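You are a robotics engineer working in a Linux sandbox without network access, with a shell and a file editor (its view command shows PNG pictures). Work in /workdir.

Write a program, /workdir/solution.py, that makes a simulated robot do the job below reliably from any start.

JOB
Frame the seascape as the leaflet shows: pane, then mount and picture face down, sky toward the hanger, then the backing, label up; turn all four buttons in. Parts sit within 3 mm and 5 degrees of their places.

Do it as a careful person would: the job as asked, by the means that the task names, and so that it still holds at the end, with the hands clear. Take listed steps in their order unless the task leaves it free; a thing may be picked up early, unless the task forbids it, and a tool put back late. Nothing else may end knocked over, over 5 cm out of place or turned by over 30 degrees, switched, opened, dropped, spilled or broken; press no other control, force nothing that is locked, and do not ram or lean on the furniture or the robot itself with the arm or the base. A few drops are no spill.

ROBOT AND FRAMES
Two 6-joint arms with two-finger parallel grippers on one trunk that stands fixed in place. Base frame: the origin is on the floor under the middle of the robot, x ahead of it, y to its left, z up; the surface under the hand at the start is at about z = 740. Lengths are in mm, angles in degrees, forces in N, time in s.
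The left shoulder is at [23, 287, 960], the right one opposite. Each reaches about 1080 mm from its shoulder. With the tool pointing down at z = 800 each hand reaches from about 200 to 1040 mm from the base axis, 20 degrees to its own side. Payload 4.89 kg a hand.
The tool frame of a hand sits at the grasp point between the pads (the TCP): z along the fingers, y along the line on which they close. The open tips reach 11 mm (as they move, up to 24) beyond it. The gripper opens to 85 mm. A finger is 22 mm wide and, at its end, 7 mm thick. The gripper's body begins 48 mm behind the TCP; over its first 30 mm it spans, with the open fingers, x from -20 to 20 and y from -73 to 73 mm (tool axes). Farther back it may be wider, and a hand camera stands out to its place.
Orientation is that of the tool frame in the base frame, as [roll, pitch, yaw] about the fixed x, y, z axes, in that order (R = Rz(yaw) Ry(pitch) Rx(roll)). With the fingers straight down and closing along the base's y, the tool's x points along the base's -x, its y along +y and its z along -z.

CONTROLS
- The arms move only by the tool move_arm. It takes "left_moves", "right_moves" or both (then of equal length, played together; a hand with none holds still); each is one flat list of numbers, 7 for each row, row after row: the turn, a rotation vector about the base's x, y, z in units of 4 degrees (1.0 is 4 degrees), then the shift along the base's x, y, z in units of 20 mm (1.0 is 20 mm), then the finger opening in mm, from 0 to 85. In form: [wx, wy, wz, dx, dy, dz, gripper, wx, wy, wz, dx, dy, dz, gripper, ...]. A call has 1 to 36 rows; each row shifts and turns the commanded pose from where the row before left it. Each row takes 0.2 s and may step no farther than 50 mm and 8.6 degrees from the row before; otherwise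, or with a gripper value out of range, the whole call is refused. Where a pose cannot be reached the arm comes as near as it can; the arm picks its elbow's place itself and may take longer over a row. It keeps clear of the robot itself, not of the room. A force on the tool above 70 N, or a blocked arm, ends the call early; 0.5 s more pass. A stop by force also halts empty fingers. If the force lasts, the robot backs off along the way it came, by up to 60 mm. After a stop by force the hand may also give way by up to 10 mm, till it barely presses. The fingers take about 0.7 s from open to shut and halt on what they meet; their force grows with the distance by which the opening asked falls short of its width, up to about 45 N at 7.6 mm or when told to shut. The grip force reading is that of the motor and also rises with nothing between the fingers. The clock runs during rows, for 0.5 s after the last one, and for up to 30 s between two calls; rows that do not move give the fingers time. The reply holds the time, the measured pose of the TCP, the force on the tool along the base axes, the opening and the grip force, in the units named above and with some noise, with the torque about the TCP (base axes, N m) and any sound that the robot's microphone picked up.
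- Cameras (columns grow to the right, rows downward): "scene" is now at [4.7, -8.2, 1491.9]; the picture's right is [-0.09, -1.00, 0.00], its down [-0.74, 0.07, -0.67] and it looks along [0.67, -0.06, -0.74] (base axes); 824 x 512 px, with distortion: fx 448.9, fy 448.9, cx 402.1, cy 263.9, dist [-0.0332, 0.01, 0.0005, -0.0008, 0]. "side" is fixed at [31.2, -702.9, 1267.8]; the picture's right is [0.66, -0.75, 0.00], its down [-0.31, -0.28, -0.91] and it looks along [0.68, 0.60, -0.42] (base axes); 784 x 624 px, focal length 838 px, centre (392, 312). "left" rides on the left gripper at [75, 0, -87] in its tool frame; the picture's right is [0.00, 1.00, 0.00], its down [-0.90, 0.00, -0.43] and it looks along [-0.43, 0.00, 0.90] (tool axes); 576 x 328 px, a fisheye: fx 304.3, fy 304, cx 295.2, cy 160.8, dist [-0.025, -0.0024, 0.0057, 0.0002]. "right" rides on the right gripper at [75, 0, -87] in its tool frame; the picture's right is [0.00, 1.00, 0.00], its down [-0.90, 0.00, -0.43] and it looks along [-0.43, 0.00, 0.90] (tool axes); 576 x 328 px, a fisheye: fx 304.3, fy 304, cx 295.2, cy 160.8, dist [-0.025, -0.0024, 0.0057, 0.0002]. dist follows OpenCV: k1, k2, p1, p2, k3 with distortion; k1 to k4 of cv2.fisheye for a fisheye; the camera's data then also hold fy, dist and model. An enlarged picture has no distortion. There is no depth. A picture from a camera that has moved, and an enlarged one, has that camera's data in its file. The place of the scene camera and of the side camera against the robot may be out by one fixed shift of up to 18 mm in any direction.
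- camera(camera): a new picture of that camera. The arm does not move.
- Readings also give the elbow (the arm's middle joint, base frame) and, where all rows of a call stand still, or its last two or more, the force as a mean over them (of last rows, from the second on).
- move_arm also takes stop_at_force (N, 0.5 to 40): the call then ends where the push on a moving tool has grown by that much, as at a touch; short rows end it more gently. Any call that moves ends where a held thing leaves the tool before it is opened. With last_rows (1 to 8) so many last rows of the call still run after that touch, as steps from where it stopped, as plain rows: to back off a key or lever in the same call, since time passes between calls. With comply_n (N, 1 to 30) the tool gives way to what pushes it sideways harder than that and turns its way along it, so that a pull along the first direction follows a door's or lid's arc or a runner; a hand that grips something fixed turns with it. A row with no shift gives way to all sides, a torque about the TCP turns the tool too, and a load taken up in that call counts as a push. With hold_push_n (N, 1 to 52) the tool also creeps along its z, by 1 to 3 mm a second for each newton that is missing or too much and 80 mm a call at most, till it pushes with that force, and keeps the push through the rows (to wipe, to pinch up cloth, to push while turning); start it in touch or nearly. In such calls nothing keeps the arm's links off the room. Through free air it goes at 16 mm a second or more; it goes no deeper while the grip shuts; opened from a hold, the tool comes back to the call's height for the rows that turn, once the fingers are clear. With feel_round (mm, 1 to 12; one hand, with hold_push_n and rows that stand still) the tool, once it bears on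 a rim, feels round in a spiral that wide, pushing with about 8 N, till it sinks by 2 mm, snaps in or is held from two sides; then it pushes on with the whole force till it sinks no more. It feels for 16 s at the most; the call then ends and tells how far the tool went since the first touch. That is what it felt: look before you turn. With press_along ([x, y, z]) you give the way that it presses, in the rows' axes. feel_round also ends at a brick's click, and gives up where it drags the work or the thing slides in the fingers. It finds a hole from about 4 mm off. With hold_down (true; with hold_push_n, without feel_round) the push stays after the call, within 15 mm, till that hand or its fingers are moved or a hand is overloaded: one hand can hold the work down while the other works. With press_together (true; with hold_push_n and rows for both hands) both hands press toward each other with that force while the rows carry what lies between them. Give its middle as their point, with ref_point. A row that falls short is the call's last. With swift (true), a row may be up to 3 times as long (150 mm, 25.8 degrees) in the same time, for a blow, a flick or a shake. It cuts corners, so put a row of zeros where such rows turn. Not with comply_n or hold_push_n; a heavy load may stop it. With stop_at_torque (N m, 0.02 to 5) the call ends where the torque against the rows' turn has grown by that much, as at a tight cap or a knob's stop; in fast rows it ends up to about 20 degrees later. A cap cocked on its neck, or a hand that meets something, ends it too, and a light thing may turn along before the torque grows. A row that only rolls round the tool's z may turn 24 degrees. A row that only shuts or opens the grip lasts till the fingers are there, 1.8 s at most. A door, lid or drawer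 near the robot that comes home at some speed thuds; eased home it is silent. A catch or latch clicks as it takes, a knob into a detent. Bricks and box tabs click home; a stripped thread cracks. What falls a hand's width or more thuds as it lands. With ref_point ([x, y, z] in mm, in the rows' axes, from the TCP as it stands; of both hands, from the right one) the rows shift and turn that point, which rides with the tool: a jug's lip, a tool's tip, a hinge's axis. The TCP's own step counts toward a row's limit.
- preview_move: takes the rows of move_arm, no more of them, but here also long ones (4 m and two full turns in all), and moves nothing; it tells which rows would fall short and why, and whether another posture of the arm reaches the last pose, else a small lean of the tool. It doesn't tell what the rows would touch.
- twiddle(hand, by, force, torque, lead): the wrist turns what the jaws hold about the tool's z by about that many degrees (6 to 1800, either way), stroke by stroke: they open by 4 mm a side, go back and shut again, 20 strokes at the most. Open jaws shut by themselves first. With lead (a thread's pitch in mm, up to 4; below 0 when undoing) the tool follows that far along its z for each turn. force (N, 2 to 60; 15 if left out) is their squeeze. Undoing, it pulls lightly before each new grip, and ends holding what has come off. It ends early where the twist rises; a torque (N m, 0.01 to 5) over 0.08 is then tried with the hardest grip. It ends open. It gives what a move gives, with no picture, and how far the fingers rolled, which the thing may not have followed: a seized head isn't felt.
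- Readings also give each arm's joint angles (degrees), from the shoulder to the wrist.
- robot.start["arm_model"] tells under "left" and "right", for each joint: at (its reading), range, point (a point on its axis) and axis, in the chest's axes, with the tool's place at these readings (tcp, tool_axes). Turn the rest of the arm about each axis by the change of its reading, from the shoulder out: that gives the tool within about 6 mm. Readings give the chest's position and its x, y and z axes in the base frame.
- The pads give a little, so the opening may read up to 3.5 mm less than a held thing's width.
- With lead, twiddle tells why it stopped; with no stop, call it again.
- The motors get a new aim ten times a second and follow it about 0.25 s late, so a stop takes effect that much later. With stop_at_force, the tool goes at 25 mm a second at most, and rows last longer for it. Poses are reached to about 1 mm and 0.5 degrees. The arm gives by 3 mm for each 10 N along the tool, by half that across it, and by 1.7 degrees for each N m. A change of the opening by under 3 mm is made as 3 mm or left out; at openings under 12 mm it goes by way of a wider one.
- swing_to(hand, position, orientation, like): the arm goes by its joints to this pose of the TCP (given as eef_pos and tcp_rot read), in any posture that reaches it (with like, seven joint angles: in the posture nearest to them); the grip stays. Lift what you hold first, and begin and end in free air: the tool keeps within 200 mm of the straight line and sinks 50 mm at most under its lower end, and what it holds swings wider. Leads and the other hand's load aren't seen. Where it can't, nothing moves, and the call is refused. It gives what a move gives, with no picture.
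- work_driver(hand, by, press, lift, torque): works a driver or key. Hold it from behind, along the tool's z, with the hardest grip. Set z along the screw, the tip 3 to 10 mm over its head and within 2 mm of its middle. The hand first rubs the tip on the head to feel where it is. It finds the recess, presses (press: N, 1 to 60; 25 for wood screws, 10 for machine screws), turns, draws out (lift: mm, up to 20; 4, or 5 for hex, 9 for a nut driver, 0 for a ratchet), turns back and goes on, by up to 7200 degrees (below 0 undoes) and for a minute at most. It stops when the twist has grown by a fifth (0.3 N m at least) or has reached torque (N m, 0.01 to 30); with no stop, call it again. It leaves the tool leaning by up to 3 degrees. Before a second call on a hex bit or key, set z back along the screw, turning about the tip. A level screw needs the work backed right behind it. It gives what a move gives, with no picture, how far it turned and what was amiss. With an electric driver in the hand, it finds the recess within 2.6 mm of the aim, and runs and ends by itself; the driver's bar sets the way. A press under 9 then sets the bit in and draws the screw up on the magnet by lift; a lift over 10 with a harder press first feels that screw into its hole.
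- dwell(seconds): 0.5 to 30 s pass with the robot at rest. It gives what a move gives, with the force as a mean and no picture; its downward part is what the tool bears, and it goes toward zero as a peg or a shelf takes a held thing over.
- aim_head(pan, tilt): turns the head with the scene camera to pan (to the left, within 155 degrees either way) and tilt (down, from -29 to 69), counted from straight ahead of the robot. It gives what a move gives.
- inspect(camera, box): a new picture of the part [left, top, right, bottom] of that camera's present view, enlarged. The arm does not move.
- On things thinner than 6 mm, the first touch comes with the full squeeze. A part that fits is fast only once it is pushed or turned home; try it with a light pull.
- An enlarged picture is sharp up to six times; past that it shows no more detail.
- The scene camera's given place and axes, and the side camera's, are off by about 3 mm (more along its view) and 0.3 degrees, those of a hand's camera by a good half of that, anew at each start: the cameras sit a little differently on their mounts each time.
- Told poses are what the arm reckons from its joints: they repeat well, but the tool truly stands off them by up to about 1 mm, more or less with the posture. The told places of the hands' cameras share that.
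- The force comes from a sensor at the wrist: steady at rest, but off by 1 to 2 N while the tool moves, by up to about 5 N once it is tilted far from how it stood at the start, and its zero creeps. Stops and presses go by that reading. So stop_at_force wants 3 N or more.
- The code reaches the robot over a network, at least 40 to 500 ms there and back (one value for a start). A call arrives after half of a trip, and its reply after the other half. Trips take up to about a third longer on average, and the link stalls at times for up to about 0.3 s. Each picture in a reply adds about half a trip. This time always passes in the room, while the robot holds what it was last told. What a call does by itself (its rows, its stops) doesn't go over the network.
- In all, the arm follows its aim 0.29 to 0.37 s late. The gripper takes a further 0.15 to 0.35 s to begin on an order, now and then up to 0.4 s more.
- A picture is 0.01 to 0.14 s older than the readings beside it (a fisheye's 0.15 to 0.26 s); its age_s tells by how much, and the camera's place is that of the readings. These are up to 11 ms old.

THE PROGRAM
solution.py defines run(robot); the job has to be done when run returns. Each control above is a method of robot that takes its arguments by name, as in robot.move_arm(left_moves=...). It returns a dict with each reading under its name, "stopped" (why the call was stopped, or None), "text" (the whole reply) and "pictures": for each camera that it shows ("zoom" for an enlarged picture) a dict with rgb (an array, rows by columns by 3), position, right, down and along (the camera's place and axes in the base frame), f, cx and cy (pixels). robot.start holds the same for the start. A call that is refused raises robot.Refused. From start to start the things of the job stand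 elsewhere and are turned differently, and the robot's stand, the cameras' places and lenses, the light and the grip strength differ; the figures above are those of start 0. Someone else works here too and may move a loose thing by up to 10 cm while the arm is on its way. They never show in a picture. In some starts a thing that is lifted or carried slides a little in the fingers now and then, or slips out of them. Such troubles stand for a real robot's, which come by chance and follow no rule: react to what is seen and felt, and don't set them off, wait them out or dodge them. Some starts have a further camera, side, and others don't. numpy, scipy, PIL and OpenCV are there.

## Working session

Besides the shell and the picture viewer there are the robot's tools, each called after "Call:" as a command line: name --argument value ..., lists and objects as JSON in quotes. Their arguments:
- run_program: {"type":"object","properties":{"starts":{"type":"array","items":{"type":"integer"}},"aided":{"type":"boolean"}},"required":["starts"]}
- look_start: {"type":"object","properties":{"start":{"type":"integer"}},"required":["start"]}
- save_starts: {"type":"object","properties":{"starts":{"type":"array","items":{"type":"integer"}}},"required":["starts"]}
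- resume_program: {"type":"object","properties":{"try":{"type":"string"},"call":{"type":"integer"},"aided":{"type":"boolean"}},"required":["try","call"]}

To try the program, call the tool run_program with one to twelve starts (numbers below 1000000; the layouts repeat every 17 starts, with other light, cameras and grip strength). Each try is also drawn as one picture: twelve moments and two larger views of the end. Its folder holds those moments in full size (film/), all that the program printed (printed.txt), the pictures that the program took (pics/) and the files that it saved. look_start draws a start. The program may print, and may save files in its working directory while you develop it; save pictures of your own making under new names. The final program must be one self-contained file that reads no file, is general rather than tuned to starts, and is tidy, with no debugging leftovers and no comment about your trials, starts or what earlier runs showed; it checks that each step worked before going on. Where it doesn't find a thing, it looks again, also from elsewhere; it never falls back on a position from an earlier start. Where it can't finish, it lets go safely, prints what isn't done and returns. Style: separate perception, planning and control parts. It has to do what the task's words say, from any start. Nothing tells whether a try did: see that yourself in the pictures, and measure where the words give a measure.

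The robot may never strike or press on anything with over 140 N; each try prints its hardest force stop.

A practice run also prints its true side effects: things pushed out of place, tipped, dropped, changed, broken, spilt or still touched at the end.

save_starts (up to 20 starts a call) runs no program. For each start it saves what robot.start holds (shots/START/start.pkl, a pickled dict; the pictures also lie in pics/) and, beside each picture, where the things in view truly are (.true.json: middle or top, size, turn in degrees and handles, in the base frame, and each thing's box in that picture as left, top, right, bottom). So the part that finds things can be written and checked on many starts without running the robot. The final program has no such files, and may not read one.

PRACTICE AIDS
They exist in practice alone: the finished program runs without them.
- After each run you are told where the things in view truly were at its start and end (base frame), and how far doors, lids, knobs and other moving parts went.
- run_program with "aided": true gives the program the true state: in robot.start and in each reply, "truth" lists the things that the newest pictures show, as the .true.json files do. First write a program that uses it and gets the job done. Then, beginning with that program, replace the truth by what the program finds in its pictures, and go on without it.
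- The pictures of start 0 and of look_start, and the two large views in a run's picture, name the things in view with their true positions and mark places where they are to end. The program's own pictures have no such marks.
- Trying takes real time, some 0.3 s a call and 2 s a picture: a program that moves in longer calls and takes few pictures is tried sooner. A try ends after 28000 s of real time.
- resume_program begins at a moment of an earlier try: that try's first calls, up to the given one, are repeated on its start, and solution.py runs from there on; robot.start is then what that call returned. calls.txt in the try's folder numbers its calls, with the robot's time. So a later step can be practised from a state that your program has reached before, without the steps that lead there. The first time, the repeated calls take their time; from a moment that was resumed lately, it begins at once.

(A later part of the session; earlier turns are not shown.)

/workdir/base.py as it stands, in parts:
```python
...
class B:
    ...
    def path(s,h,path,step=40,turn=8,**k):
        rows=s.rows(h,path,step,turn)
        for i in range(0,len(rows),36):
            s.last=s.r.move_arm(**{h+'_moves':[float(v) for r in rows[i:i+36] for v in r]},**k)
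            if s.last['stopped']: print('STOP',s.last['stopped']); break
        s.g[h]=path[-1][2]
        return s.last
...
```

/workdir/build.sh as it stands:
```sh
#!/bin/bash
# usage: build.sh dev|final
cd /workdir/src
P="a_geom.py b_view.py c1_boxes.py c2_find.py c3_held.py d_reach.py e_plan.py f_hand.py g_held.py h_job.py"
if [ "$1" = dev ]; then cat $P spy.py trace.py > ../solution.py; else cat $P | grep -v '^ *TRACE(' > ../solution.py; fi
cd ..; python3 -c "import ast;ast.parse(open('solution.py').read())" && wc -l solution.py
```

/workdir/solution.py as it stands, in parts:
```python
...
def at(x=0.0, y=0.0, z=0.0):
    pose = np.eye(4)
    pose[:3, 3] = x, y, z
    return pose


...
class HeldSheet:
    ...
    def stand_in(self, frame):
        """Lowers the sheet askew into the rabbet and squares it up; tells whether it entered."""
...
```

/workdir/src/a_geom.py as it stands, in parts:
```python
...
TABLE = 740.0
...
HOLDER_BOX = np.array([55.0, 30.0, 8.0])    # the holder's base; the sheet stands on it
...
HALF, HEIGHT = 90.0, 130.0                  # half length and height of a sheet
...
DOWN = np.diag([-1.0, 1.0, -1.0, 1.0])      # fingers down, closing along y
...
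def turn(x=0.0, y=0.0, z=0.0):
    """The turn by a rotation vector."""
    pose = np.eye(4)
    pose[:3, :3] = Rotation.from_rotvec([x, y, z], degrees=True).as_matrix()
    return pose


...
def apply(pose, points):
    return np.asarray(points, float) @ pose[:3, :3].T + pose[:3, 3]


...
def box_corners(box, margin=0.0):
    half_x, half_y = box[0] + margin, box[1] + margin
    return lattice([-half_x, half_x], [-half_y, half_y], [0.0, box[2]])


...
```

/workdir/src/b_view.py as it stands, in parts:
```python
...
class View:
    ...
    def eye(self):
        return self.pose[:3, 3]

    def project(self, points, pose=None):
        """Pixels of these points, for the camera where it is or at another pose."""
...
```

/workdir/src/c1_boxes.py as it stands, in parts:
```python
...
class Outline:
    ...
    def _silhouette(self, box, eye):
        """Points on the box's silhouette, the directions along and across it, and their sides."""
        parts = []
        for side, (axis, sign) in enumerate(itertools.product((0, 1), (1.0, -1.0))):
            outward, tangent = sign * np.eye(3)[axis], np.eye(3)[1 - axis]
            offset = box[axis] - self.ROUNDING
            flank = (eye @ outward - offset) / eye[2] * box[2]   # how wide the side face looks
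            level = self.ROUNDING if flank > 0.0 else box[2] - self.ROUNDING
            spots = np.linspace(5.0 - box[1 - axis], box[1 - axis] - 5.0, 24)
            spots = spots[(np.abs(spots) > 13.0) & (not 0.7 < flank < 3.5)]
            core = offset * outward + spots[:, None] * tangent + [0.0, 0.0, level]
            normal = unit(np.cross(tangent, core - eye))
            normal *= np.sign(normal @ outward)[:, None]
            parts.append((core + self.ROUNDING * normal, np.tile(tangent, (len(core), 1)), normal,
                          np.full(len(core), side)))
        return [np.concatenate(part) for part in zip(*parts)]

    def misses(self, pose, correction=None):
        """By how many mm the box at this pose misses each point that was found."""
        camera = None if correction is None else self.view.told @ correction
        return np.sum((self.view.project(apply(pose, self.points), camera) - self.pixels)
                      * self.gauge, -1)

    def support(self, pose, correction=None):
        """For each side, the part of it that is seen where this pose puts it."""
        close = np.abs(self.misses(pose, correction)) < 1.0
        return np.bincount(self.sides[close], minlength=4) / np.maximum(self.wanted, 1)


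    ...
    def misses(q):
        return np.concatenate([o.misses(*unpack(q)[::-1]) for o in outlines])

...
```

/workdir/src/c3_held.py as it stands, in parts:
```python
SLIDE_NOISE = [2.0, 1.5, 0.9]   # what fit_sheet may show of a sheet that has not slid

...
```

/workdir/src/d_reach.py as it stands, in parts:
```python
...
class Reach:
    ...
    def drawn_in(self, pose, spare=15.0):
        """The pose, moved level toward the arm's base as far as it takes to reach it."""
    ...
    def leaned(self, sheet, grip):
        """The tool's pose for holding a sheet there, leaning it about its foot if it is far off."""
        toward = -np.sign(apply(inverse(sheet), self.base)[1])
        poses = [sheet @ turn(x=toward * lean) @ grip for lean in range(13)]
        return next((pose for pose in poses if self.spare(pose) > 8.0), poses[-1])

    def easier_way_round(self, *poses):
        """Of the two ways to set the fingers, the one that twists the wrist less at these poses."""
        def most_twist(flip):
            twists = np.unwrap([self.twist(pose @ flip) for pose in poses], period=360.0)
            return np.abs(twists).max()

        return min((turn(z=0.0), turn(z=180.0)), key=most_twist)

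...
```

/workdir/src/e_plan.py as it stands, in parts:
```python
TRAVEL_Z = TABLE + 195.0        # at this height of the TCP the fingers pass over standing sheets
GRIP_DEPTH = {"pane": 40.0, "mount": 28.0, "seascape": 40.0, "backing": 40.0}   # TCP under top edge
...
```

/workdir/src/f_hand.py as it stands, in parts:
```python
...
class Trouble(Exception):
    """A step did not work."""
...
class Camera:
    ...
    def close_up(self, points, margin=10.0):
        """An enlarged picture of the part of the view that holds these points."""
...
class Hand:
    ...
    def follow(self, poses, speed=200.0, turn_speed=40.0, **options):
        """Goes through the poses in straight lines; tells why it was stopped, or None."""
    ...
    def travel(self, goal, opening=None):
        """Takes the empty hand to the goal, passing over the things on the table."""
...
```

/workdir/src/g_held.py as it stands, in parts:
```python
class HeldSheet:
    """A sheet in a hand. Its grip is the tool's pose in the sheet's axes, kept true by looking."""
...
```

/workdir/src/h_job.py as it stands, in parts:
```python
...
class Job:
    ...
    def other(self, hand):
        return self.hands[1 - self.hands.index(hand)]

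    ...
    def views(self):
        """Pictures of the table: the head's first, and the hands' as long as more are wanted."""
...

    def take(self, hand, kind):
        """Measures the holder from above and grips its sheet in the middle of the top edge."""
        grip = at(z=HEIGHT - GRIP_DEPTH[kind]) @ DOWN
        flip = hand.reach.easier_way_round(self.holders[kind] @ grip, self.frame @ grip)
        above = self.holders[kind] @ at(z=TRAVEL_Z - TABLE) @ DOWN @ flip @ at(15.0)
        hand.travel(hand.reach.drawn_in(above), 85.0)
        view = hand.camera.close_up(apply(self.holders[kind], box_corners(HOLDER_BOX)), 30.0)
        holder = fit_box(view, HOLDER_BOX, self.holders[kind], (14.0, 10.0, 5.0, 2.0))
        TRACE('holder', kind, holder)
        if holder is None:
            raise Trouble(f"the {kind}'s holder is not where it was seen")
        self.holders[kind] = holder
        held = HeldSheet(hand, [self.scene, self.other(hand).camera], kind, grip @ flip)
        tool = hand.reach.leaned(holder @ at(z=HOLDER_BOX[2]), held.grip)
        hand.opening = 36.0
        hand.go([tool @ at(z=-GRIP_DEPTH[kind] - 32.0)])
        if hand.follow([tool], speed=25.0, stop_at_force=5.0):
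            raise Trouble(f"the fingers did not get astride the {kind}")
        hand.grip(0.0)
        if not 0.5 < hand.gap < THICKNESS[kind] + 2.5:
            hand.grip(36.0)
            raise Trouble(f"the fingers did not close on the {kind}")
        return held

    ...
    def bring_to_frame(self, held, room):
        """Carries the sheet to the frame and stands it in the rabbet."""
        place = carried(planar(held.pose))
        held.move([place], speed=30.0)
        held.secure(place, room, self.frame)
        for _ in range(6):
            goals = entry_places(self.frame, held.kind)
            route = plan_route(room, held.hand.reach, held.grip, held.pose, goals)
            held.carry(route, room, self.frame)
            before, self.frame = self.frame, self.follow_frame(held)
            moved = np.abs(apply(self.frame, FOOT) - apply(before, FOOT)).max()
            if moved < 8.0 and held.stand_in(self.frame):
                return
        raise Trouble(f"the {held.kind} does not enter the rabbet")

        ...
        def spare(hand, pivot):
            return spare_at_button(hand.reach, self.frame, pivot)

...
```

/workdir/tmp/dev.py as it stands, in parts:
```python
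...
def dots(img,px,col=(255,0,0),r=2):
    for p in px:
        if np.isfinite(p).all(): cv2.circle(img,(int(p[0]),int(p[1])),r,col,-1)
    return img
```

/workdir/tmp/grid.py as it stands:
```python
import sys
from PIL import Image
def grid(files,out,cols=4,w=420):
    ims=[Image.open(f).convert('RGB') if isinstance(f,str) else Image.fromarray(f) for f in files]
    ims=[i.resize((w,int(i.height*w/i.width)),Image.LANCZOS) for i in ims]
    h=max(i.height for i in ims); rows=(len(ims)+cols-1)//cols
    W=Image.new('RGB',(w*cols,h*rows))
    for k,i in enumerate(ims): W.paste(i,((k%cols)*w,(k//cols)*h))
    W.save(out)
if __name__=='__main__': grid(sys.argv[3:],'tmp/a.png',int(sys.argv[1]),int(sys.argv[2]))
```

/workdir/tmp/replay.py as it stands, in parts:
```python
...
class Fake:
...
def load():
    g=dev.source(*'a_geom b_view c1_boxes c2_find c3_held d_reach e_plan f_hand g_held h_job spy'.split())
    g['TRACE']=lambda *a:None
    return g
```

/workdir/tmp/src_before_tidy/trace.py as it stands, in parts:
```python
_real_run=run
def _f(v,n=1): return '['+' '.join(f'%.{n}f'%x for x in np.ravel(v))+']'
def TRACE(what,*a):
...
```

```bash
cd /workdir && python3 - <<'E'
import re
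p='src/c3_held.py'; s=open(p).read()
s=s.replace("SLIDE_NOISE = [2.0, 1.5, 0.9]","SLIDE_NOISE = [0.9, 1.5, 0.9]"); open(p,'w').write(s)
p='src/h_job.py'; s=open(p).read()
s=s.replace("""        for _ in range(6):
            goals = entry_places""","""        for aside in (0.0, 0.0, 2.0, -2.0, 3.5, -3.5):   # where it catches on a rail, try beside
            goals = entry_places""")
s=s.replace("held.stand_in(self.frame):","held.stand_in(self.frame @ at(aside)):")
open(p,'w').write(s)
E
./build.sh dev; awk 'length>100' src/[a-h]*.py; tail -5 solution.py
```

```text
1416 solution.py
    with open('trace.txt','a') as f: f.write(o+'\n')
_SPY=[]
def run(robot):
    _SPY[:]=[Spy(robot)]
    _real_run(_SPY[0])
```

Call:
run_program --starts '[56,65,73,77,80,67]' --aided true

```text
start 56: the program ran to its end; ended at 579 s after 281 calls; force stops 0; side effects: none; picture: runs/018_start56/film.png
truly, at the start (base frame, mm): picture frame middle [855.0, 34.0, 753.0], turned 3.0 degrees; clear pane middle [682.0, -193.0, 813.0], turned -102.0 degrees; window mount middle [694.0, 409.0, 813.0], turned -85.0 degrees; seascape middle [882.0, -227.0, 813.0], turned -110.0 degrees; backing board middle [786.0, 286.0, 813.0], turned -93.0 degrees; slotted holder middle [692.0, 409.0, 753.0], turned -85.0 degrees; slotted holder middle [681.0, -193.0, 753.0], turned -102.0 degrees; slotted holder middle [786.0, 286.0, 753.0], turned -93.0 degrees; far left turn button middle [808.0, 118.0, 766.0], turned to 0.0 degrees (shut 0.0, open 90.0)
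truly, at the end (base frame, mm): picture frame middle [817.0, 21.0, 753.0], turned 3.0 degrees; clear pane middle [817.0, 32.0, 754.0], turned 3.0 degrees; window mount middle [816.0, 32.0, 755.0], turned 3.0 degrees; seascape middle [817.0, 32.0, 757.0], turned 3.0 degrees; backing board middle [817.0, 32.0, 760.0], turned 3.0 degrees
truly, parts that move: far left turn button turns from 0 (shut) to 90 (open) degrees: 0 at the start, 0 to 90 on the way, 90 at the end; far right turn button turns from 0 (shut) to 90 (open) degrees: 0 at the start, 0 to 90 on the way, 90 at the end; near right turn button turns from 0 (shut) to 90 (open) degrees: 0 at the start, 0 to 90 on the way, 90 at the end; near left turn button turns from 0 (shut) to 90 (open) degrees: 0 at the start, 0 to 90 on the way, 90 at the end
The seascape is framed.

start 65: the program ran to its end; ended at 602 s after 269 calls; force stops 0; side effects: none; picture: runs/018_start65/film.png
truly, at the start (base frame, mm): picture frame middle [789.0, -56.0, 753.0], turned -13.0 degrees; clear pane middle [654.0, -340.0, 813.0], turned -125.0 degrees; window mount middle [673.0, 173.0, 813.0], turned -118.0 degrees; seascape middle [806.0, -347.0, 813.0], turned -82.0 degrees; backing board middle [811.0, 273.0, 813.0], turned -122.0 degrees; slotted holder middle [671.0, 174.0, 753.0], turned -118.0 degrees; slotted holder middle [653.0, -339.0, 753.0], turned -125.0 degrees; slotted holder middle [811.0, 273.0, 753.0], turned -122.0 degrees; slotted holder middle [804.0, -347.0, 753.0], turned -82.0 degrees; far left turn button middle [767.0, 38.0, 766.0], turned to 0.0 degrees (shut 0.0, open 90.0); near left turn button middle [733.0, -110.0, 766.0], turned to 0.0 degrees (shut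 0.0, open 90.0); near right turn button middle [816.0, -129.0, 766.0], turned to 0.0 degrees (shut 0.0, open 90.0); far right turn button middle [850.0, 19.0, 766.0], turned to 0.0 degrees (shut 0.0, open 90.0)
truly, at the end (base frame, mm): picture frame middle [792.0, -53.0, 753.0], turned -13.0 degrees; clear pane middle [793.0, -44.0, 754.0], turned -13.0 degrees; window mount middle [794.0, -43.0, 755.0], turned -13.0 degrees; seascape middle [794.0, -43.0, 757.0], turned -13.0 degrees; backing board middle [795.0, -43.0, 760.0], turned -13.0 degrees
truly, parts that move: far left turn button turns from 0 (shut) to 90 (open) degrees: 0 at the start, 0 to 90 on the way, 90 at the end; near left turn button turns from 0 (shut) to 90 (open) degrees: 0 at the start, 0 to 90 on the way, 90 at the end; near right turn button turns from 0 (shut) to 90 (open) degrees: 0 at the start, 0 to 90 on the way, 90 at the end; far right turn button turns from 0 (shut) to 90 (open) degrees: 0 at the start, 0 to 90 on the way, 90 at the end
The seascape is framed.

start 73: the program ran to its end; ended at 585 s after 280 calls; force stops 0; side effects: none; picture: runs/018_start73/film.png
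truly, at the start (base frame, mm): picture frame middle [855.0, 34.0, 753.0], turned 3.0 degrees; clear pane middle [682.0, -193.0, 813.0], turned -102.0 degrees; window mount middle [694.0, 409.0, 813.0], turned -85.0 degrees; seascape middle [882.0, -228.0, 813.0], turned -110.0 degrees; backing board middle [786.0, 286.0, 813.0], turned -93.0 degrees; slotted holder middle [681.0, -193.0, 753.0], turned -102.0 degrees; slotted holder middle [692.0, 409.0, 753.0], turned -85.0 degrees; slotted holder middle [786.0, 286.0, 753.0], turned -93.0 degrees; near left turn button middle [817.0, -34.0, 766.0], turned to 0.0 degrees (shut 0.0, open 90.0); slotted holder middle [880.0, -227.0, 753.0], turned -110.0 degrees
truly, at the end (base frame, mm): picture frame middle [815.0, 21.0, 753.0], turned 3.0 degrees; clear pane middle [816.0, 31.0, 754.0], turned 3.0 degrees; window mount middle [814.0, 32.0, 755.0], turned 3.0 degrees; seascape middle [815.0, 32.0, 757.0], turned 3.0 degrees; backing board middle [814.0, 32.0, 760.0], turned 3.0 degrees
truly, parts that move: near left turn button turns from 0 (shut) to 90 (open) degrees: 0 at the start, 0 to 90 on the way, 90 at the end; far right turn button turns from 0 (shut) to 90 (open) degrees: 0 at the start, 0 to 90 on the way, 90 at the end; far left turn button turns from 0 (shut) to 90 (open) degrees: 0 at the start, 0 to 90 on the way, 90 at the end; near right turn button turns from 0 (shut) to 90 (open) degrees: 0 at the start, 0 to 90 on the way, 90 at the end
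The seascape is framed.

start 77: the program ran to its end; ended at 587 s after 261 calls; force stops 0; side effects: none; picture: runs/018_start77/film.png
truly, at the start (base frame, mm): picture frame middle [824.0, 55.0, 753.0], turned -116.0 degrees; clear pane middle [665.0, -223.0, 813.0], turned -124.0 degrees; window mount middle [649.0, 312.0, 813.0], turned -87.0 degrees; seascape middle [793.0, -202.0, 813.0], turned -61.0 degrees; backing board middle [795.0, 311.0, 813.0], turned -124.0 degrees; slotted holder middle [663.0, -222.0, 753.0], turned -124.0 degrees; slotted holder middle [792.0, -203.0, 753.0], turned -61.0 degrees; slotted holder middle [647.0, 312.0, 753.0], turned -87.0 degrees; slotted holder middle [795.0, 311.0, 753.0], turned -124.0 degrees; near left turn button middle [783.0, 122.0, 766.0], turned to 0.0 degrees (shut 0.0, open 90.0); near right turn button middle [746.0, 45.0, 766.0], turned to 0.0 degrees (shut 0.0, open 90.0); far right turn button middle [883.0, -21.0, 766.0], turned to 0.0 degrees (shut 0.0, open 90.0)
truly, at the end (base frame, mm): picture frame middle [793.0, 64.0, 753.0], turned -116.0 degrees; clear pane middle [803.0, 60.0, 754.0], turned -116.0 degrees; window mount middle [803.0, 59.0, 755.0], turned -116.0 degrees; seascape middle [803.0, 59.0, 757.0], turned -116.0 degrees; backing board middle [803.0, 59.0, 760.0], turned -116.0 degrees
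truly, parts that move: near left turn button turns from 0 (shut) to 90 (open) degrees: 0 at the start, 0 to 90 on the way, 90 at the end; near right turn button turns from 0 (shut) to 90 (open) degrees: 0 at the start, 0 to 90 on the way, 90 at the end; far right turn button turns from 0 (shut) to 90 (open) degrees: 0 at the start, 0 to 90 on the way, 90 at the end; far left turn button turns from 0 (shut) to 90 (open) degrees: 0 at the start, 0 to 90 on the way, 90 at the end
The seascape is framed.

start 80: the program ran to its end; ended at 427 s after 198 calls; force stops 0; side effects: none; picture: runs/018_start80/film.png
truly, at the start (base frame, mm): picture frame middle [855.0, -19.0, 753.0], turned 169.0 degrees; clear pane middle [771.0, -351.0, 813.0], turned -65.0 degrees; window mount middle [782.0, 229.0, 813.0], turned -62.0 degrees; seascape middle [898.0, -349.0, 813.0], turned -115.0 degrees; backing board middle [974.0, 242.0, 813.0], turned -114.0 degrees; slotted holder middle [780.0, 228.0, 753.0], turned -62.0 degrees; slotted holder middle [769.0, -352.0, 753.0], turned -65.0 degrees; near right turn button middle [826.0, 53.0, 766.0], turned to 0.0 degrees (shut 0.0, open 90.0); slotted holder middle [897.0, -348.0, 753.0], turned -115.0 degrees; far right turn button middle [797.0, -96.0, 766.0], turned to 0.0 degrees (shut 0.0, open 90.0); near left turn button middle [909.0, 37.0, 766.0], turned to 0.0 degrees (shut 0.0, open 90.0); far left turn button middle [880.0, -113.0, 766.0], turned to 0.0 degrees (shut 0.0, open 90.0); slotted holder middle [974.0, 242.0, 753.0], turned -114.0 degrees
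truly, at the end (base frame, mm): picture frame middle [810.0, -5.0, 753.0], turned 169.0 degrees; clear pane middle [808.0, -15.0, 754.0], turned 169.0 degrees; window mount middle [807.0, -16.0, 756.0], turned 169.0 degrees; seascape middle [807.0, -15.0, 757.0], turned 169.0 degrees; backing board middle [974.0, 242.0, 813.0], turned -114.0 degrees
truly, parts that move: near right turn button turns from 0 (shut) to 90 (open) degrees: 0 at the start, 0 to 0 on the way, 0 at the end; far right turn button turns from 0 (shut) to 90 (open) degrees: 0 at the start, 0 to 0 on the way, 0 at the end; near left turn button turns from 0 (shut) to 90 (open) degrees: 0 at the start, 0 to 0 on the way, 0 at the end; far left turn button turns from 0 (shut) to 90 (open) degrees: 0 at the start, 0 to 0 on the way, 0 at the end
Trying again: the backing's holder is not where it was seen
Trying again: the backing's holder is not where it was seen
Stopped: the backing's holder is not where it was seen.
Not done: the backing is not laid in; the buttons are not all turned in.

start 67: the program ran to its end; ended at 656 s after 283 calls; force stops 0; side effects: none; picture: runs/018_start67/film.png
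truly, at the start (base frame, mm): picture frame middle [819.0, -47.0, 753.0], turned 29.0 degrees; clear pane middle [742.0, -368.0, 813.0], turned -111.0 degrees; window mount middle [703.0, 230.0, 813.0], turned -90.0 degrees; seascape middle [915.0, -307.0, 813.0], turned -91.0 degrees; backing board middle [836.0, 226.0, 813.0], turned -108.0 degrees; slotted holder middle [701.0, 230.0, 753.0], turned -90.0 degrees; slotted holder middle [836.0, 226.0, 753.0], turned -108.0 degrees; far right turn button middle [813.0, 49.0, 766.0], turned to 0.0 degrees (shut 0.0, open 90.0); far left turn button middle [739.0, 7.0, 766.0], turned to 0.0 degrees (shut 0.0, open 90.0)
truly, at the end (base frame, mm): picture frame middle [782.0, -26.0, 753.0], turned 29.0 degrees; clear pane middle [777.0, -17.0, 754.0], turned 29.0 degrees; window mount middle [776.0, -16.0, 755.0], turned 29.0 degrees; seascape middle [777.0, -16.0, 757.0], turned 29.0 degrees; backing board middle [776.0, -16.0, 760.0], turned 29.0 degrees
truly, parts that move: far right turn button turns from 0 (shut) to 90 (open) degrees: 0 at the start, 0 to 90 on the way, 90 at the end; far left turn button turns from 0 (shut) to 90 (open) degrees: 0 at the start, 0 to 90 on the way, 90 at the end; near right turn button turns from 0 (shut) to 90 (open) degrees: 0 at the start, 0 to 90 on the way, 90 at the end; near left turn button turns from 0 (shut) to 90 (open) degrees: 0 at the start, 0 to 90 on the way, 90 at the end
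The seascape is framed.
```

```bash
cd /workdir && tail -12 runs/018_start80/trace.txt; cat tmp/dev.py; cat tmp/replay.py | head -50; ls runs/018_start80/pics | tail -12
```

```text
#158 look seascape left face 0.87 [1.0 0.5 0.0] sc 0.80 true [0.3 -0.6 -0.4] gap 1.9
#159 frame right [-0.7 -0.0 0.2]
#161 touch seascape True [0.5 0.5]
#173 frame right [-0.9 0.1 0.4]
#173 laid seascape border [0.25 0.03 0.63] mid [0.24 0.03 0.65] ring [0.24 0.03 0.65] true [-0.6 -0.0 17.0] tilt 0
#178 seat seascape [-0.2 -0.4]
#181 survey backing 1.00[-2 -1 -2]
#184 holder backing None
#187 survey backing 1.00[-2 -1 -2]
#190 holder backing None
#193 survey backing 1.00[-2 -1 -2]
#196 holder backing None
import pickle,glob,cv2,sys,numpy as np
sys.path.insert(0,'/workdir/tmp')
from grid import grid
def source(*parts):
    g={}; exec(compile(''.join(open(f'/workdir/src/{p}.py').read() for p in parts),'src','exec'),g); return g
def views(d):
    out=[]
    with open(d+'/views.pkl','rb') as f:
        while True:
            try: e=pickle.load(f)
            except EOFError: break
            e['pic']['rgb']=cv2.imdecode(e['pic']['rgb'],1); out.append(e)
    import json
    rd={};R={}
    for l in open(d+'/log.jsonl'):
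        x=json.loads(l); rd={**rd,**x['r']}; R[x['n']]=rd
    for e in out: e['r']=R[e['n']]
    return out
def dots(img,px,col=(255,0,0),r=2):
    for p in px:
        if np.isfinite(p).all(): cv2.circle(img,(int(p[0]),int(p[1])),r,col,-1)
    return img
"""replays a logged try against the present sources (valid while the calls stay the same)"""
import json,pickle,sys,cv2,numpy as np
sys.path.insert(0,'/workdir/tmp')
import dev
class End(BaseException): pass
class Fake:
    class Refused(Exception): pass
    def __init__(s,d):
        s.L=[json.loads(l) for l in open(d+'/log.jsonl')]; s.V={v['n']:v for v in dev.views(d)}; s.n=0
        s.start=dict(s.L[0]['r']); s.start['arm_model']=pickle.load(open('/workdir/shots/0/start.pkl','rb'))['arm_model']; s.K={}
    def __getattr__(s,name):
        def f(**k):
            s.n+=1
            if s.n>=len(s.L) or s.L[s.n]['call']!=name: raise End(f'diverged at {s.n}')
            r=dict(s.L[s.n]['r'])
            if s.n in s.V: v=s.V[s.n]; r['pictures']={v['kind']:v['pic']}; s.K=v['known']
            return r
        return f
def load():
    g=dev.source(*'a_geom b_view c1_boxes c2_find c3_held d_reach e_plan f_hand g_held h_job spy'.split())
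    g['TRACE']=lambda *a:None
    return g
219_scene.json
219_scene.png
222_zoom.json
222_zoom.png
225_scene.json
225_scene.png
228_zoom.json
228_zoom.png
231_scene.json
231_scene.png
234_zoom.json
234_zoom.png
```

View /workdir/runs/018_start80/pics/234_zoom.png

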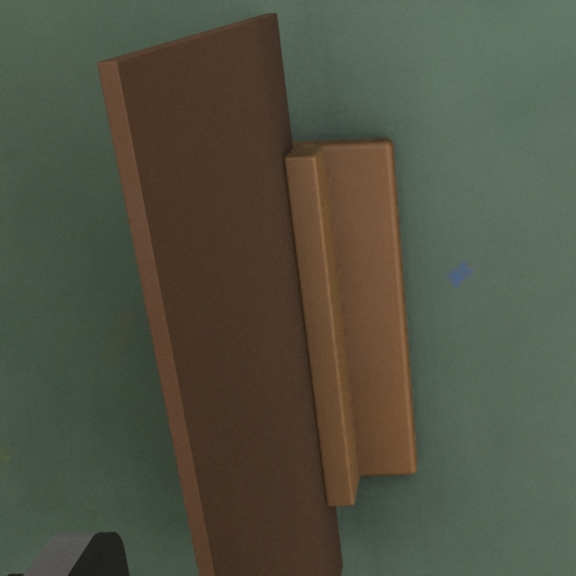

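View /workdir/runs/018_start80/pics/231_scene.png

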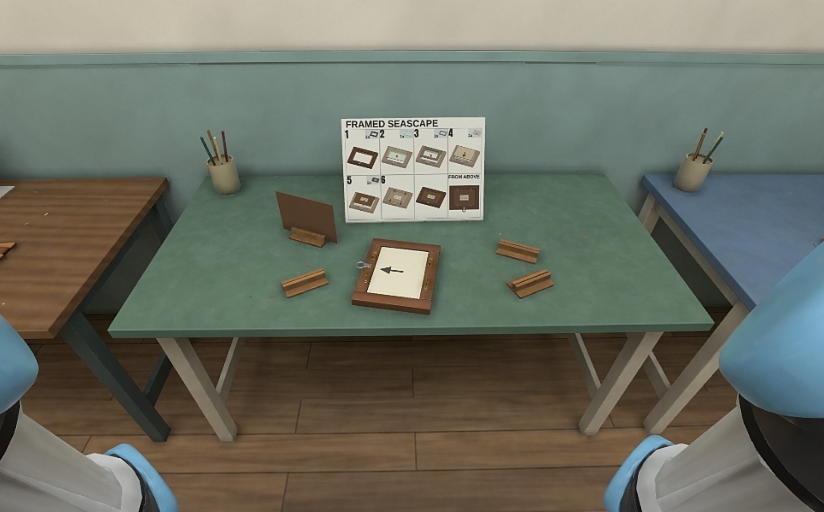

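```bash
cd /workdir && cat > tmp/h80.py <<'E'
import sys; sys.path.insert(0,'tmp')
from replay import *
import numpy as np
g=load()
fb=g['fit_box']
def fit_box(view,box,guess,searches=(12.0,8.0,4.0,2.0)):
    r=fb(view,box,guess,searches)
    if box is g['HOLDER_BOX']:
        place=g['planar'](guess); print('eye',g['apply'](g['inverse'](guess),view.eye).round())
        for s in searches:
            o=g['Outline'](view,box,g['on_table'](*place),s)
            place=g['robust_fit'](lambda q:o.misses(g['on_table'](*q)),place,s/4)
            print(' ',s,np.bincount(o.sides,minlength=4),o.wanted,place.round(1),o.support(g['on_table'](*place)).round(2))
        if r is None:
            img=np.ascontiguousarray(view.picture['rgb'].copy()); dev.dots(img,o.pixels); dev.dots(img,view.project(g['apply'](g['on_table'](*place),o.points)),(0,0,255),1)
            cv2.imwrite('tmp/h80.png',img[...,::-1])
    return r
g['fit_box']=fit_box
try: g['run'](Fake(sys.argv[1]))
except End as e: print(e)
E
sed -i 's/^_real_run=run//' /dev/null; python3 tmp/h80.py runs/018_start80
```

```text
eye [-91.   3. 281.]
  14.0 [12  0 18 18] [12  0 18 18] [ 769.2 -352.   115. ] [0.92 0.   1.   1.  ]
  10.0 [12  0 18 18] [12  0 18 18] [ 769.3 -352.2  115.1] [1. 0. 1. 1.]
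  5.0 [11  0 18 18] [12  0 18 18] [ 769.3 -352.3  115.1] [0.92 0.   1.   1.  ]
  2.0 [11  0 18 18] [12  0 18 18] [ 769.3 -352.3  115.1] [0.92 0.   1.   1.  ]
eye [-89.   2. 286.]
  14.0 [12  0 18 18] [12  0 18 18] [781.7 228.1 117.8] [1. 0. 1. 1.]
  10.0 [12  0 18 18] [12  0 18 18] [781.8 228.  117.8] [1. 0. 1. 1.]
  5.0 [12  0 18 18] [12  0 18 18] [781.8 228.  117.8] [1. 0. 1. 1.]
  2.0 [12  0 18 18] [12  0 18 18] [781.8 228.  117.8] [1. 0. 1. 1.]
eye [-92.   3. 280.]
  14.0 [12  0 18 18] [12  0 18 18] [ 896.5 -348.5   65.1] [1. 0. 1. 1.]
  10.0 [11  0 18 18] [12  0 18 18] [ 896.4 -348.5   65.1] [0.92 0.   1.   1.  ]
  5.0 [11  0 18 18] [12  0 18 18] [ 896.4 -348.5   65.1] [0.92 0.   1.   1.  ]
  2.0 [11  0 18 18] [12  0 18 18] [ 896.4 -348.5   65.1] [0.92 0.   1.   1.  ]
eye [-102.   50.  286.]
  14.0 [ 6  0 18  0] [12  0 18 18] [975.7 241.   66.3] [0.5 0.  1.  0. ]
  10.0 [6 0 0 0] [12  0  0 18] [ 2.1890617e+06 -9.6120220e+05  6.6400000e+01] [0.5 0.  0.  0. ]
  5.0 [0 0 0 0] [12 12 18 18] [ 2.1890617e+06 -9.6120220e+05  6.6400000e+01] [0. 0. 0. 0.]
  2.0 [0 0 0 0] [12 12 18 18] [ 2.1890617e+06 -9.6120220e+05  6.6400000e+01] [0. 0. 0. 0.]
Trying again: the backing's holder is not where it was seen
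eye [-102.   50.  286.]
  14.0 [ 6  0 18  0] [12  0 18 18] [977.1 242.4  66.3] [0.5 0.  1.  0. ]
  10.0 [6 0 0 0] [12  0  0 18] [ 6.5556951e+06 -2.8761576e+06  6.6200000e+01] [0.5 0.  0.  0. ]
  5.0 [0 0 0 0] [12 12 18 18] [ 6.5556951e+06 -2.8761576e+06  6.6200000e+01] [0. 0. 0. 0.]
  2.0 [0 0 0 0] [12 12 18 18] [ 6.5556951e+06 -2.8761576e+06  6.6200000e+01] [0. 0. 0. 0.]
Trying again: the backing's holder is not where it was seen
eye [-102.   50.  286.]
  14.0 [ 6  0 18  0] [12  0 18 18] [976.1 241.2  66.3] [0.5 0.  1.  0. ]
  10.0 [6 0 0 0] [12  0  0 18] [ 5.1844068e+06 -2.2777477e+06  6.6400000e+01] [0.5 0.  0.  0. ]
  5.0 [0 0 0 0] [12 12 18 18] [ 5.1844068e+06 -2.2777477e+06  6.6400000e+01] [0. 0. 0. 0.]
  2.0 [0 0 0 0] [12 12 18 18] [ 5.1844068e+06 -2.2777477e+06  6.6400000e+01] [0. 0. 0. 0.]
Stopped: the backing's holder is not where it was seen.
Not done: the backing is not laid in; the buttons are not all turned in.sed: couldn't edit /dev/null: not a regular file
```

```bash
cd /workdir && python3 - <<'E'
p='src/c1_boxes.py'; s=open(p).read()
old="""            spots = np.linspace(5.0 - box[1 - axis], box[1 - axis] - 5.0, 24)
            spots = spots[(np.abs(spots) > 13.0) & (not 0.7 < flank < 3.5)]
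"""
new="""            blurred = box[2] > 10.0 and 0.7 < flank < 3.5   # by a sliver of a high, dark side face
            spots = np.linspace(5.0 - box[1 - axis], box[1 - axis] - 5.0, 24)
            spots = spots[(np.abs(spots) > 13.0) & (not blurred)]
"""
assert old in s; open(p,'w').write(s.replace(old,new))
E
python3 tmp/h80.py runs/018_start80 | tail -7
cat > tmp/holders.py <<'E'
import sys,glob; sys.path.insert(0,'tmp')
from replay import *
import numpy as np, re, json
g=load(); V=g['View']; rng=np.random.default_rng(0)
for d in sys.argv[1:]:
    T=[l.split() for l in open(d+'/trace.txt') if l.split()[1]=='holder']
    vs={v['n']:v for v in dev.views(d)}
    for w in T:
        v=vs[int(w[0][1:])]; view=V(v['pic']); true=g['true_holder'](v['known'],w[2]); eye=g['apply'](g['inverse'](true),view.eye)
        if abs(eye[1])<15: continue
        out=[]
        for k in range(6):
            guess=true@g['at'](*rng.uniform(-4,4,2))@g['turn'](z=rng.uniform(-4,4))
            r=g['fit_box'](view,g['HOLDER_BOX'],guess,(14.,10.,5.,2.))
            out.append(None if r is None else g['planar'](g['inverse'](true)@r))
        ok=np.array([o for o in out if o is not None])
        print(d[5:],w[2],eye.round(),len(ok),ok.mean(0).round(1) if len(ok) else '',np.ptp(ok,axis=0).round(1) if len(ok) else '',' '.join(w[3:]))
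E
python3 tmp/holders.py runs/01[2378]_*
```

```text
eye [-102.   50.  286.]
  14.0 [ 6  6 18  0] [12 12 18 18] [976.1 241.3  66.3] [0.5 0.5 1.  0. ]
  10.0 [ 6  6 18  0] [12 12 18 18] [976.1 241.3  66.3] [0.5 0.5 1.  0. ]
  5.0 [ 6  6 18  0] [12 12 18 18] [976.2 241.3  66.3] [0.5 0.5 1.  0. ]
  2.0 [ 6  6 18  0] [12 12 18 18] [976.2 241.3  66.3] [0.5 0.5 1.  0. ]
Stopped: the left hand did not arrive: out of reach.
Not done: the backing is not laid in; the buttons are not all turned in.
012_start12 backing [-104.   50.  282.] 6 [0.2 1.3 0.4] [0. 0. 0.] [-0.6 -0.4 0.2]
012_start29 backing [-99.  46. 283.] 6 [-0.4  1.   0.1] [0. 0. 0.] [-3.3 0.8 0.1]
013_start40 backing [-80.  20. 282.] 6 [1.6 1.8 0. ] [0. 0. 0.] [-0.0 -0.1 -0.0]
017_start57 backing [-83.  21. 283.] 6 [ 0.4 -0.2 -0.1] [0. 0. 0.] [0.2 -0.0 -0.1]
017_start63 backing [-99.  47. 281.] 6 [0.7 1.4 0.4] [0. 0. 0.] [0.5 -0.1 0.4]
018_start80 backing [-103.   50.  283.] 6 [-1.6 -3.9  0.3] [0. 0. 0.] None
018_start80 backing [-103.   50.  283.] 6 [-0.5 -4.5  0.3] [0. 0. 0.] None
018_start80 backing [-103.   51.  283.] 6 [-1.6 -4.2  0.2] [0. 0. 0.] None
```

```bash
cd /workdir && python3 - <<'E'
p='src/h_job.py'; s=open(p).read()
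a=s.index("    def take(self, hand, kind):"); b=s.index("        if hand.follow([tool], speed=25.0, stop_at_force=5.0):")
new='''    def look_at_holder(self, hand, kind, flip):
        """Measures a sheet's holder from above, from its other end if the first look fails."""
        guess = self.holders[kind]
        for way in (flip, flip @ turn(z=180.0)):
            above = guess @ at(z=TRAVEL_Z - TABLE) @ DOWN @ way @ at(15.0)
            hand.travel(hand.reach.drawn_in(above), 85.0)
            view = hand.camera.close_up(apply(guess, box_corners(HOLDER_BOX)), 30.0)
            holder = fit_box(view, HOLDER_BOX, guess, (14.0, 10.0, 5.0, 2.0))
            TRACE('holder', kind, holder)
            if holder is not None:
                return holder
        raise Trouble(f"the {kind}'s holder is not where it was seen")

    def take(self, hand, kind):
        """Grips a sheet in its holder, in the middle of the top edge."""
        grip = at(z=HEIGHT - GRIP_DEPTH[kind]) @ DOWN
        flip = hand.reach.easier_way_round(self.holders[kind] @ grip, self.frame @ grip)
        self.holders[kind] = self.look_at_holder(hand, kind, flip)
        held = HeldSheet(hand, [self.scene, self.other(hand).camera], kind, grip @ flip)
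        tool = hand.reach.leaned(self.holders[kind] @ at(z=HOLDER_BOX[2]), held.grip)
        hand.travel(tool @ at(z=-GRIP_DEPTH[kind] - 32.0), 36.0)
'''
open(p,'w').write(s[:a]+new+s[b:])
E
grep -n "def take" -A22 src/h_job.py; ./build.sh dev; awk 'length>100' src/[a-h]*.py
```

```text
163:    def take(self, hand, kind):
164-        """Grips a sheet in its holder, in the middle of the top edge."""
165-        grip = at(z=HEIGHT - GRIP_DEPTH[kind]) @ DOWN
166-        flip = hand.reach.easier_way_round(self.holders[kind] @ grip, self.frame @ grip)
167-        self.holders[kind] = self.look_at_holder(hand, kind, flip)
168-        held = HeldSheet(hand, [self.scene, self.other(hand).camera], kind, grip @ flip)
169-        tool = hand.reach.leaned(self.holders[kind] @ at(z=HOLDER_BOX[2]), held.grip)
170-        hand.travel(tool @ at(z=-GRIP_DEPTH[kind] - 32.0), 36.0)
171-        if hand.follow([tool], speed=25.0, stop_at_force=5.0):
172-            raise Trouble(f"the fingers did not get astride the {kind}")
173-        hand.grip(0.0)
174-        if not 0.5 < hand.gap < THICKNESS[kind] + 2.5:
175-            hand.grip(36.0)
176-            raise Trouble(f"the fingers did not close on the {kind}")
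177-        return held
178-
179-    def follow_frame(self, held):
180-        """Measures the frame again while a sheet is held over it."""
181-        for camera in (held.hand.camera, *held.cameras):
182-            _, frame = self.frame_in(camera)
183-            TRACE('frame', camera.name, frame)
184-            if frame is not None:
185-                return frame
1422 solution.py
```

```bash
cd /workdir && cat > tmp/lean.py <<'E'
import sys,glob; sys.path.insert(0,'tmp')
from replay import *
import numpy as np, json
g=load(); S=pickle.load(open('shots/0/start.pkl','rb'))
R=g['Reach'](S['arm_model']['left'],S['chest position'])
at,turn,DOWN=g['at'],g['turn'],g['DOWN']
for x in (950,965,976,985,995,1005):
  for yaw in (66,90,115):
    h=g['on_table'](x,241,yaw); grip=at(z=90)@DOWN
    t=R.leaned(h@at(z=8),grip); lean=np.degrees(np.arccos(-t[2,2]))
    print(x,yaw,'lean',lean.round(1),'spare',R.spare(t).round(1),'approach spare',R.spare(t@at(z=-72)).round(1))
E
python3 tmp/lean.py; python3 - <<'E'
import glob,json
m=[]
for d in sorted(glob.glob('/workdir/runs/01[2-8]_*')):
    try: L=[json.loads(l) for l in open(d+'/log.jsonl').readlines()[:6]]
    except: continue
    for e in L:
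        for x in e['r'].get('truth',[]):
            if x['name'] in('backing board','seascape'): m.append((round(x['centre'][0]),round(x['centre'][1]),x['name'],d[-11:]))
print(sorted(set(m))[-14:])
E
```

```text
950 66 lean 0.0 spare 10.2 approach spare -3.6
950 90 lean 0.0 spare 10.2 approach spare -3.6
950 115 lean 0.0 spare 10.2 approach spare -3.6
965 66 lean 3.0 spare 13.1 approach spare 3.3
965 90 lean 3.0 spare 13.2 approach spare 3.5
965 115 lean 3.0 spare 10.1 approach spare -0.3
976 66 lean 4.0 spare 8.1 approach spare -0.2
976 90 lean 4.0 spare 8.3 approach spare 0.1
976 115 lean 5.0 spare 8.9 approach spare 0.9
985 66 lean 6.0 spare 10.8 approach spare 5.3
985 90 lean 6.0 spare 11.1 approach spare 5.7
985 115 lean 7.0 spare 9.6 approach spare 3.9
995 66 lean 8.0 spare 12.4 approach spare 9.7
995 90 lean 8.0 spare 12.8 approach spare 10.3
995 115 lean 9.0 spare 9.1 approach spare 5.9
1005 66 lean 9.0 spare 8.2 approach spare 7.0
1005 90 lean 9.0 spare 8.6 approach spare 7.7
1005 115 lean 11.0 spare 8.5 approach spare 7.7
[(901, 354, 'backing board', '015_start52'), (903, -176, 'seascape', '012_start19'), (903, -176, 'seascape', '013_start19'), (903, -176, 'seascape', '017_start53'), (906, -311, 'seascape', '013_start40'), (906, -311, 'seascape', '017_start57'), (915, -307, 'seascape', '014_start50'), (915, -307, 'seascape', '018_start67'), (948, 284, 'backing board', '013_start40'), (948, 284, 'backing board', '017_start57'), (974, 242, 'backing board', '012_start12'), (974, 242, 'backing board', '012_start29'), (974, 242, 'backing board', '017_start63'), (974, 242, 'backing board', '018_start80')]
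```

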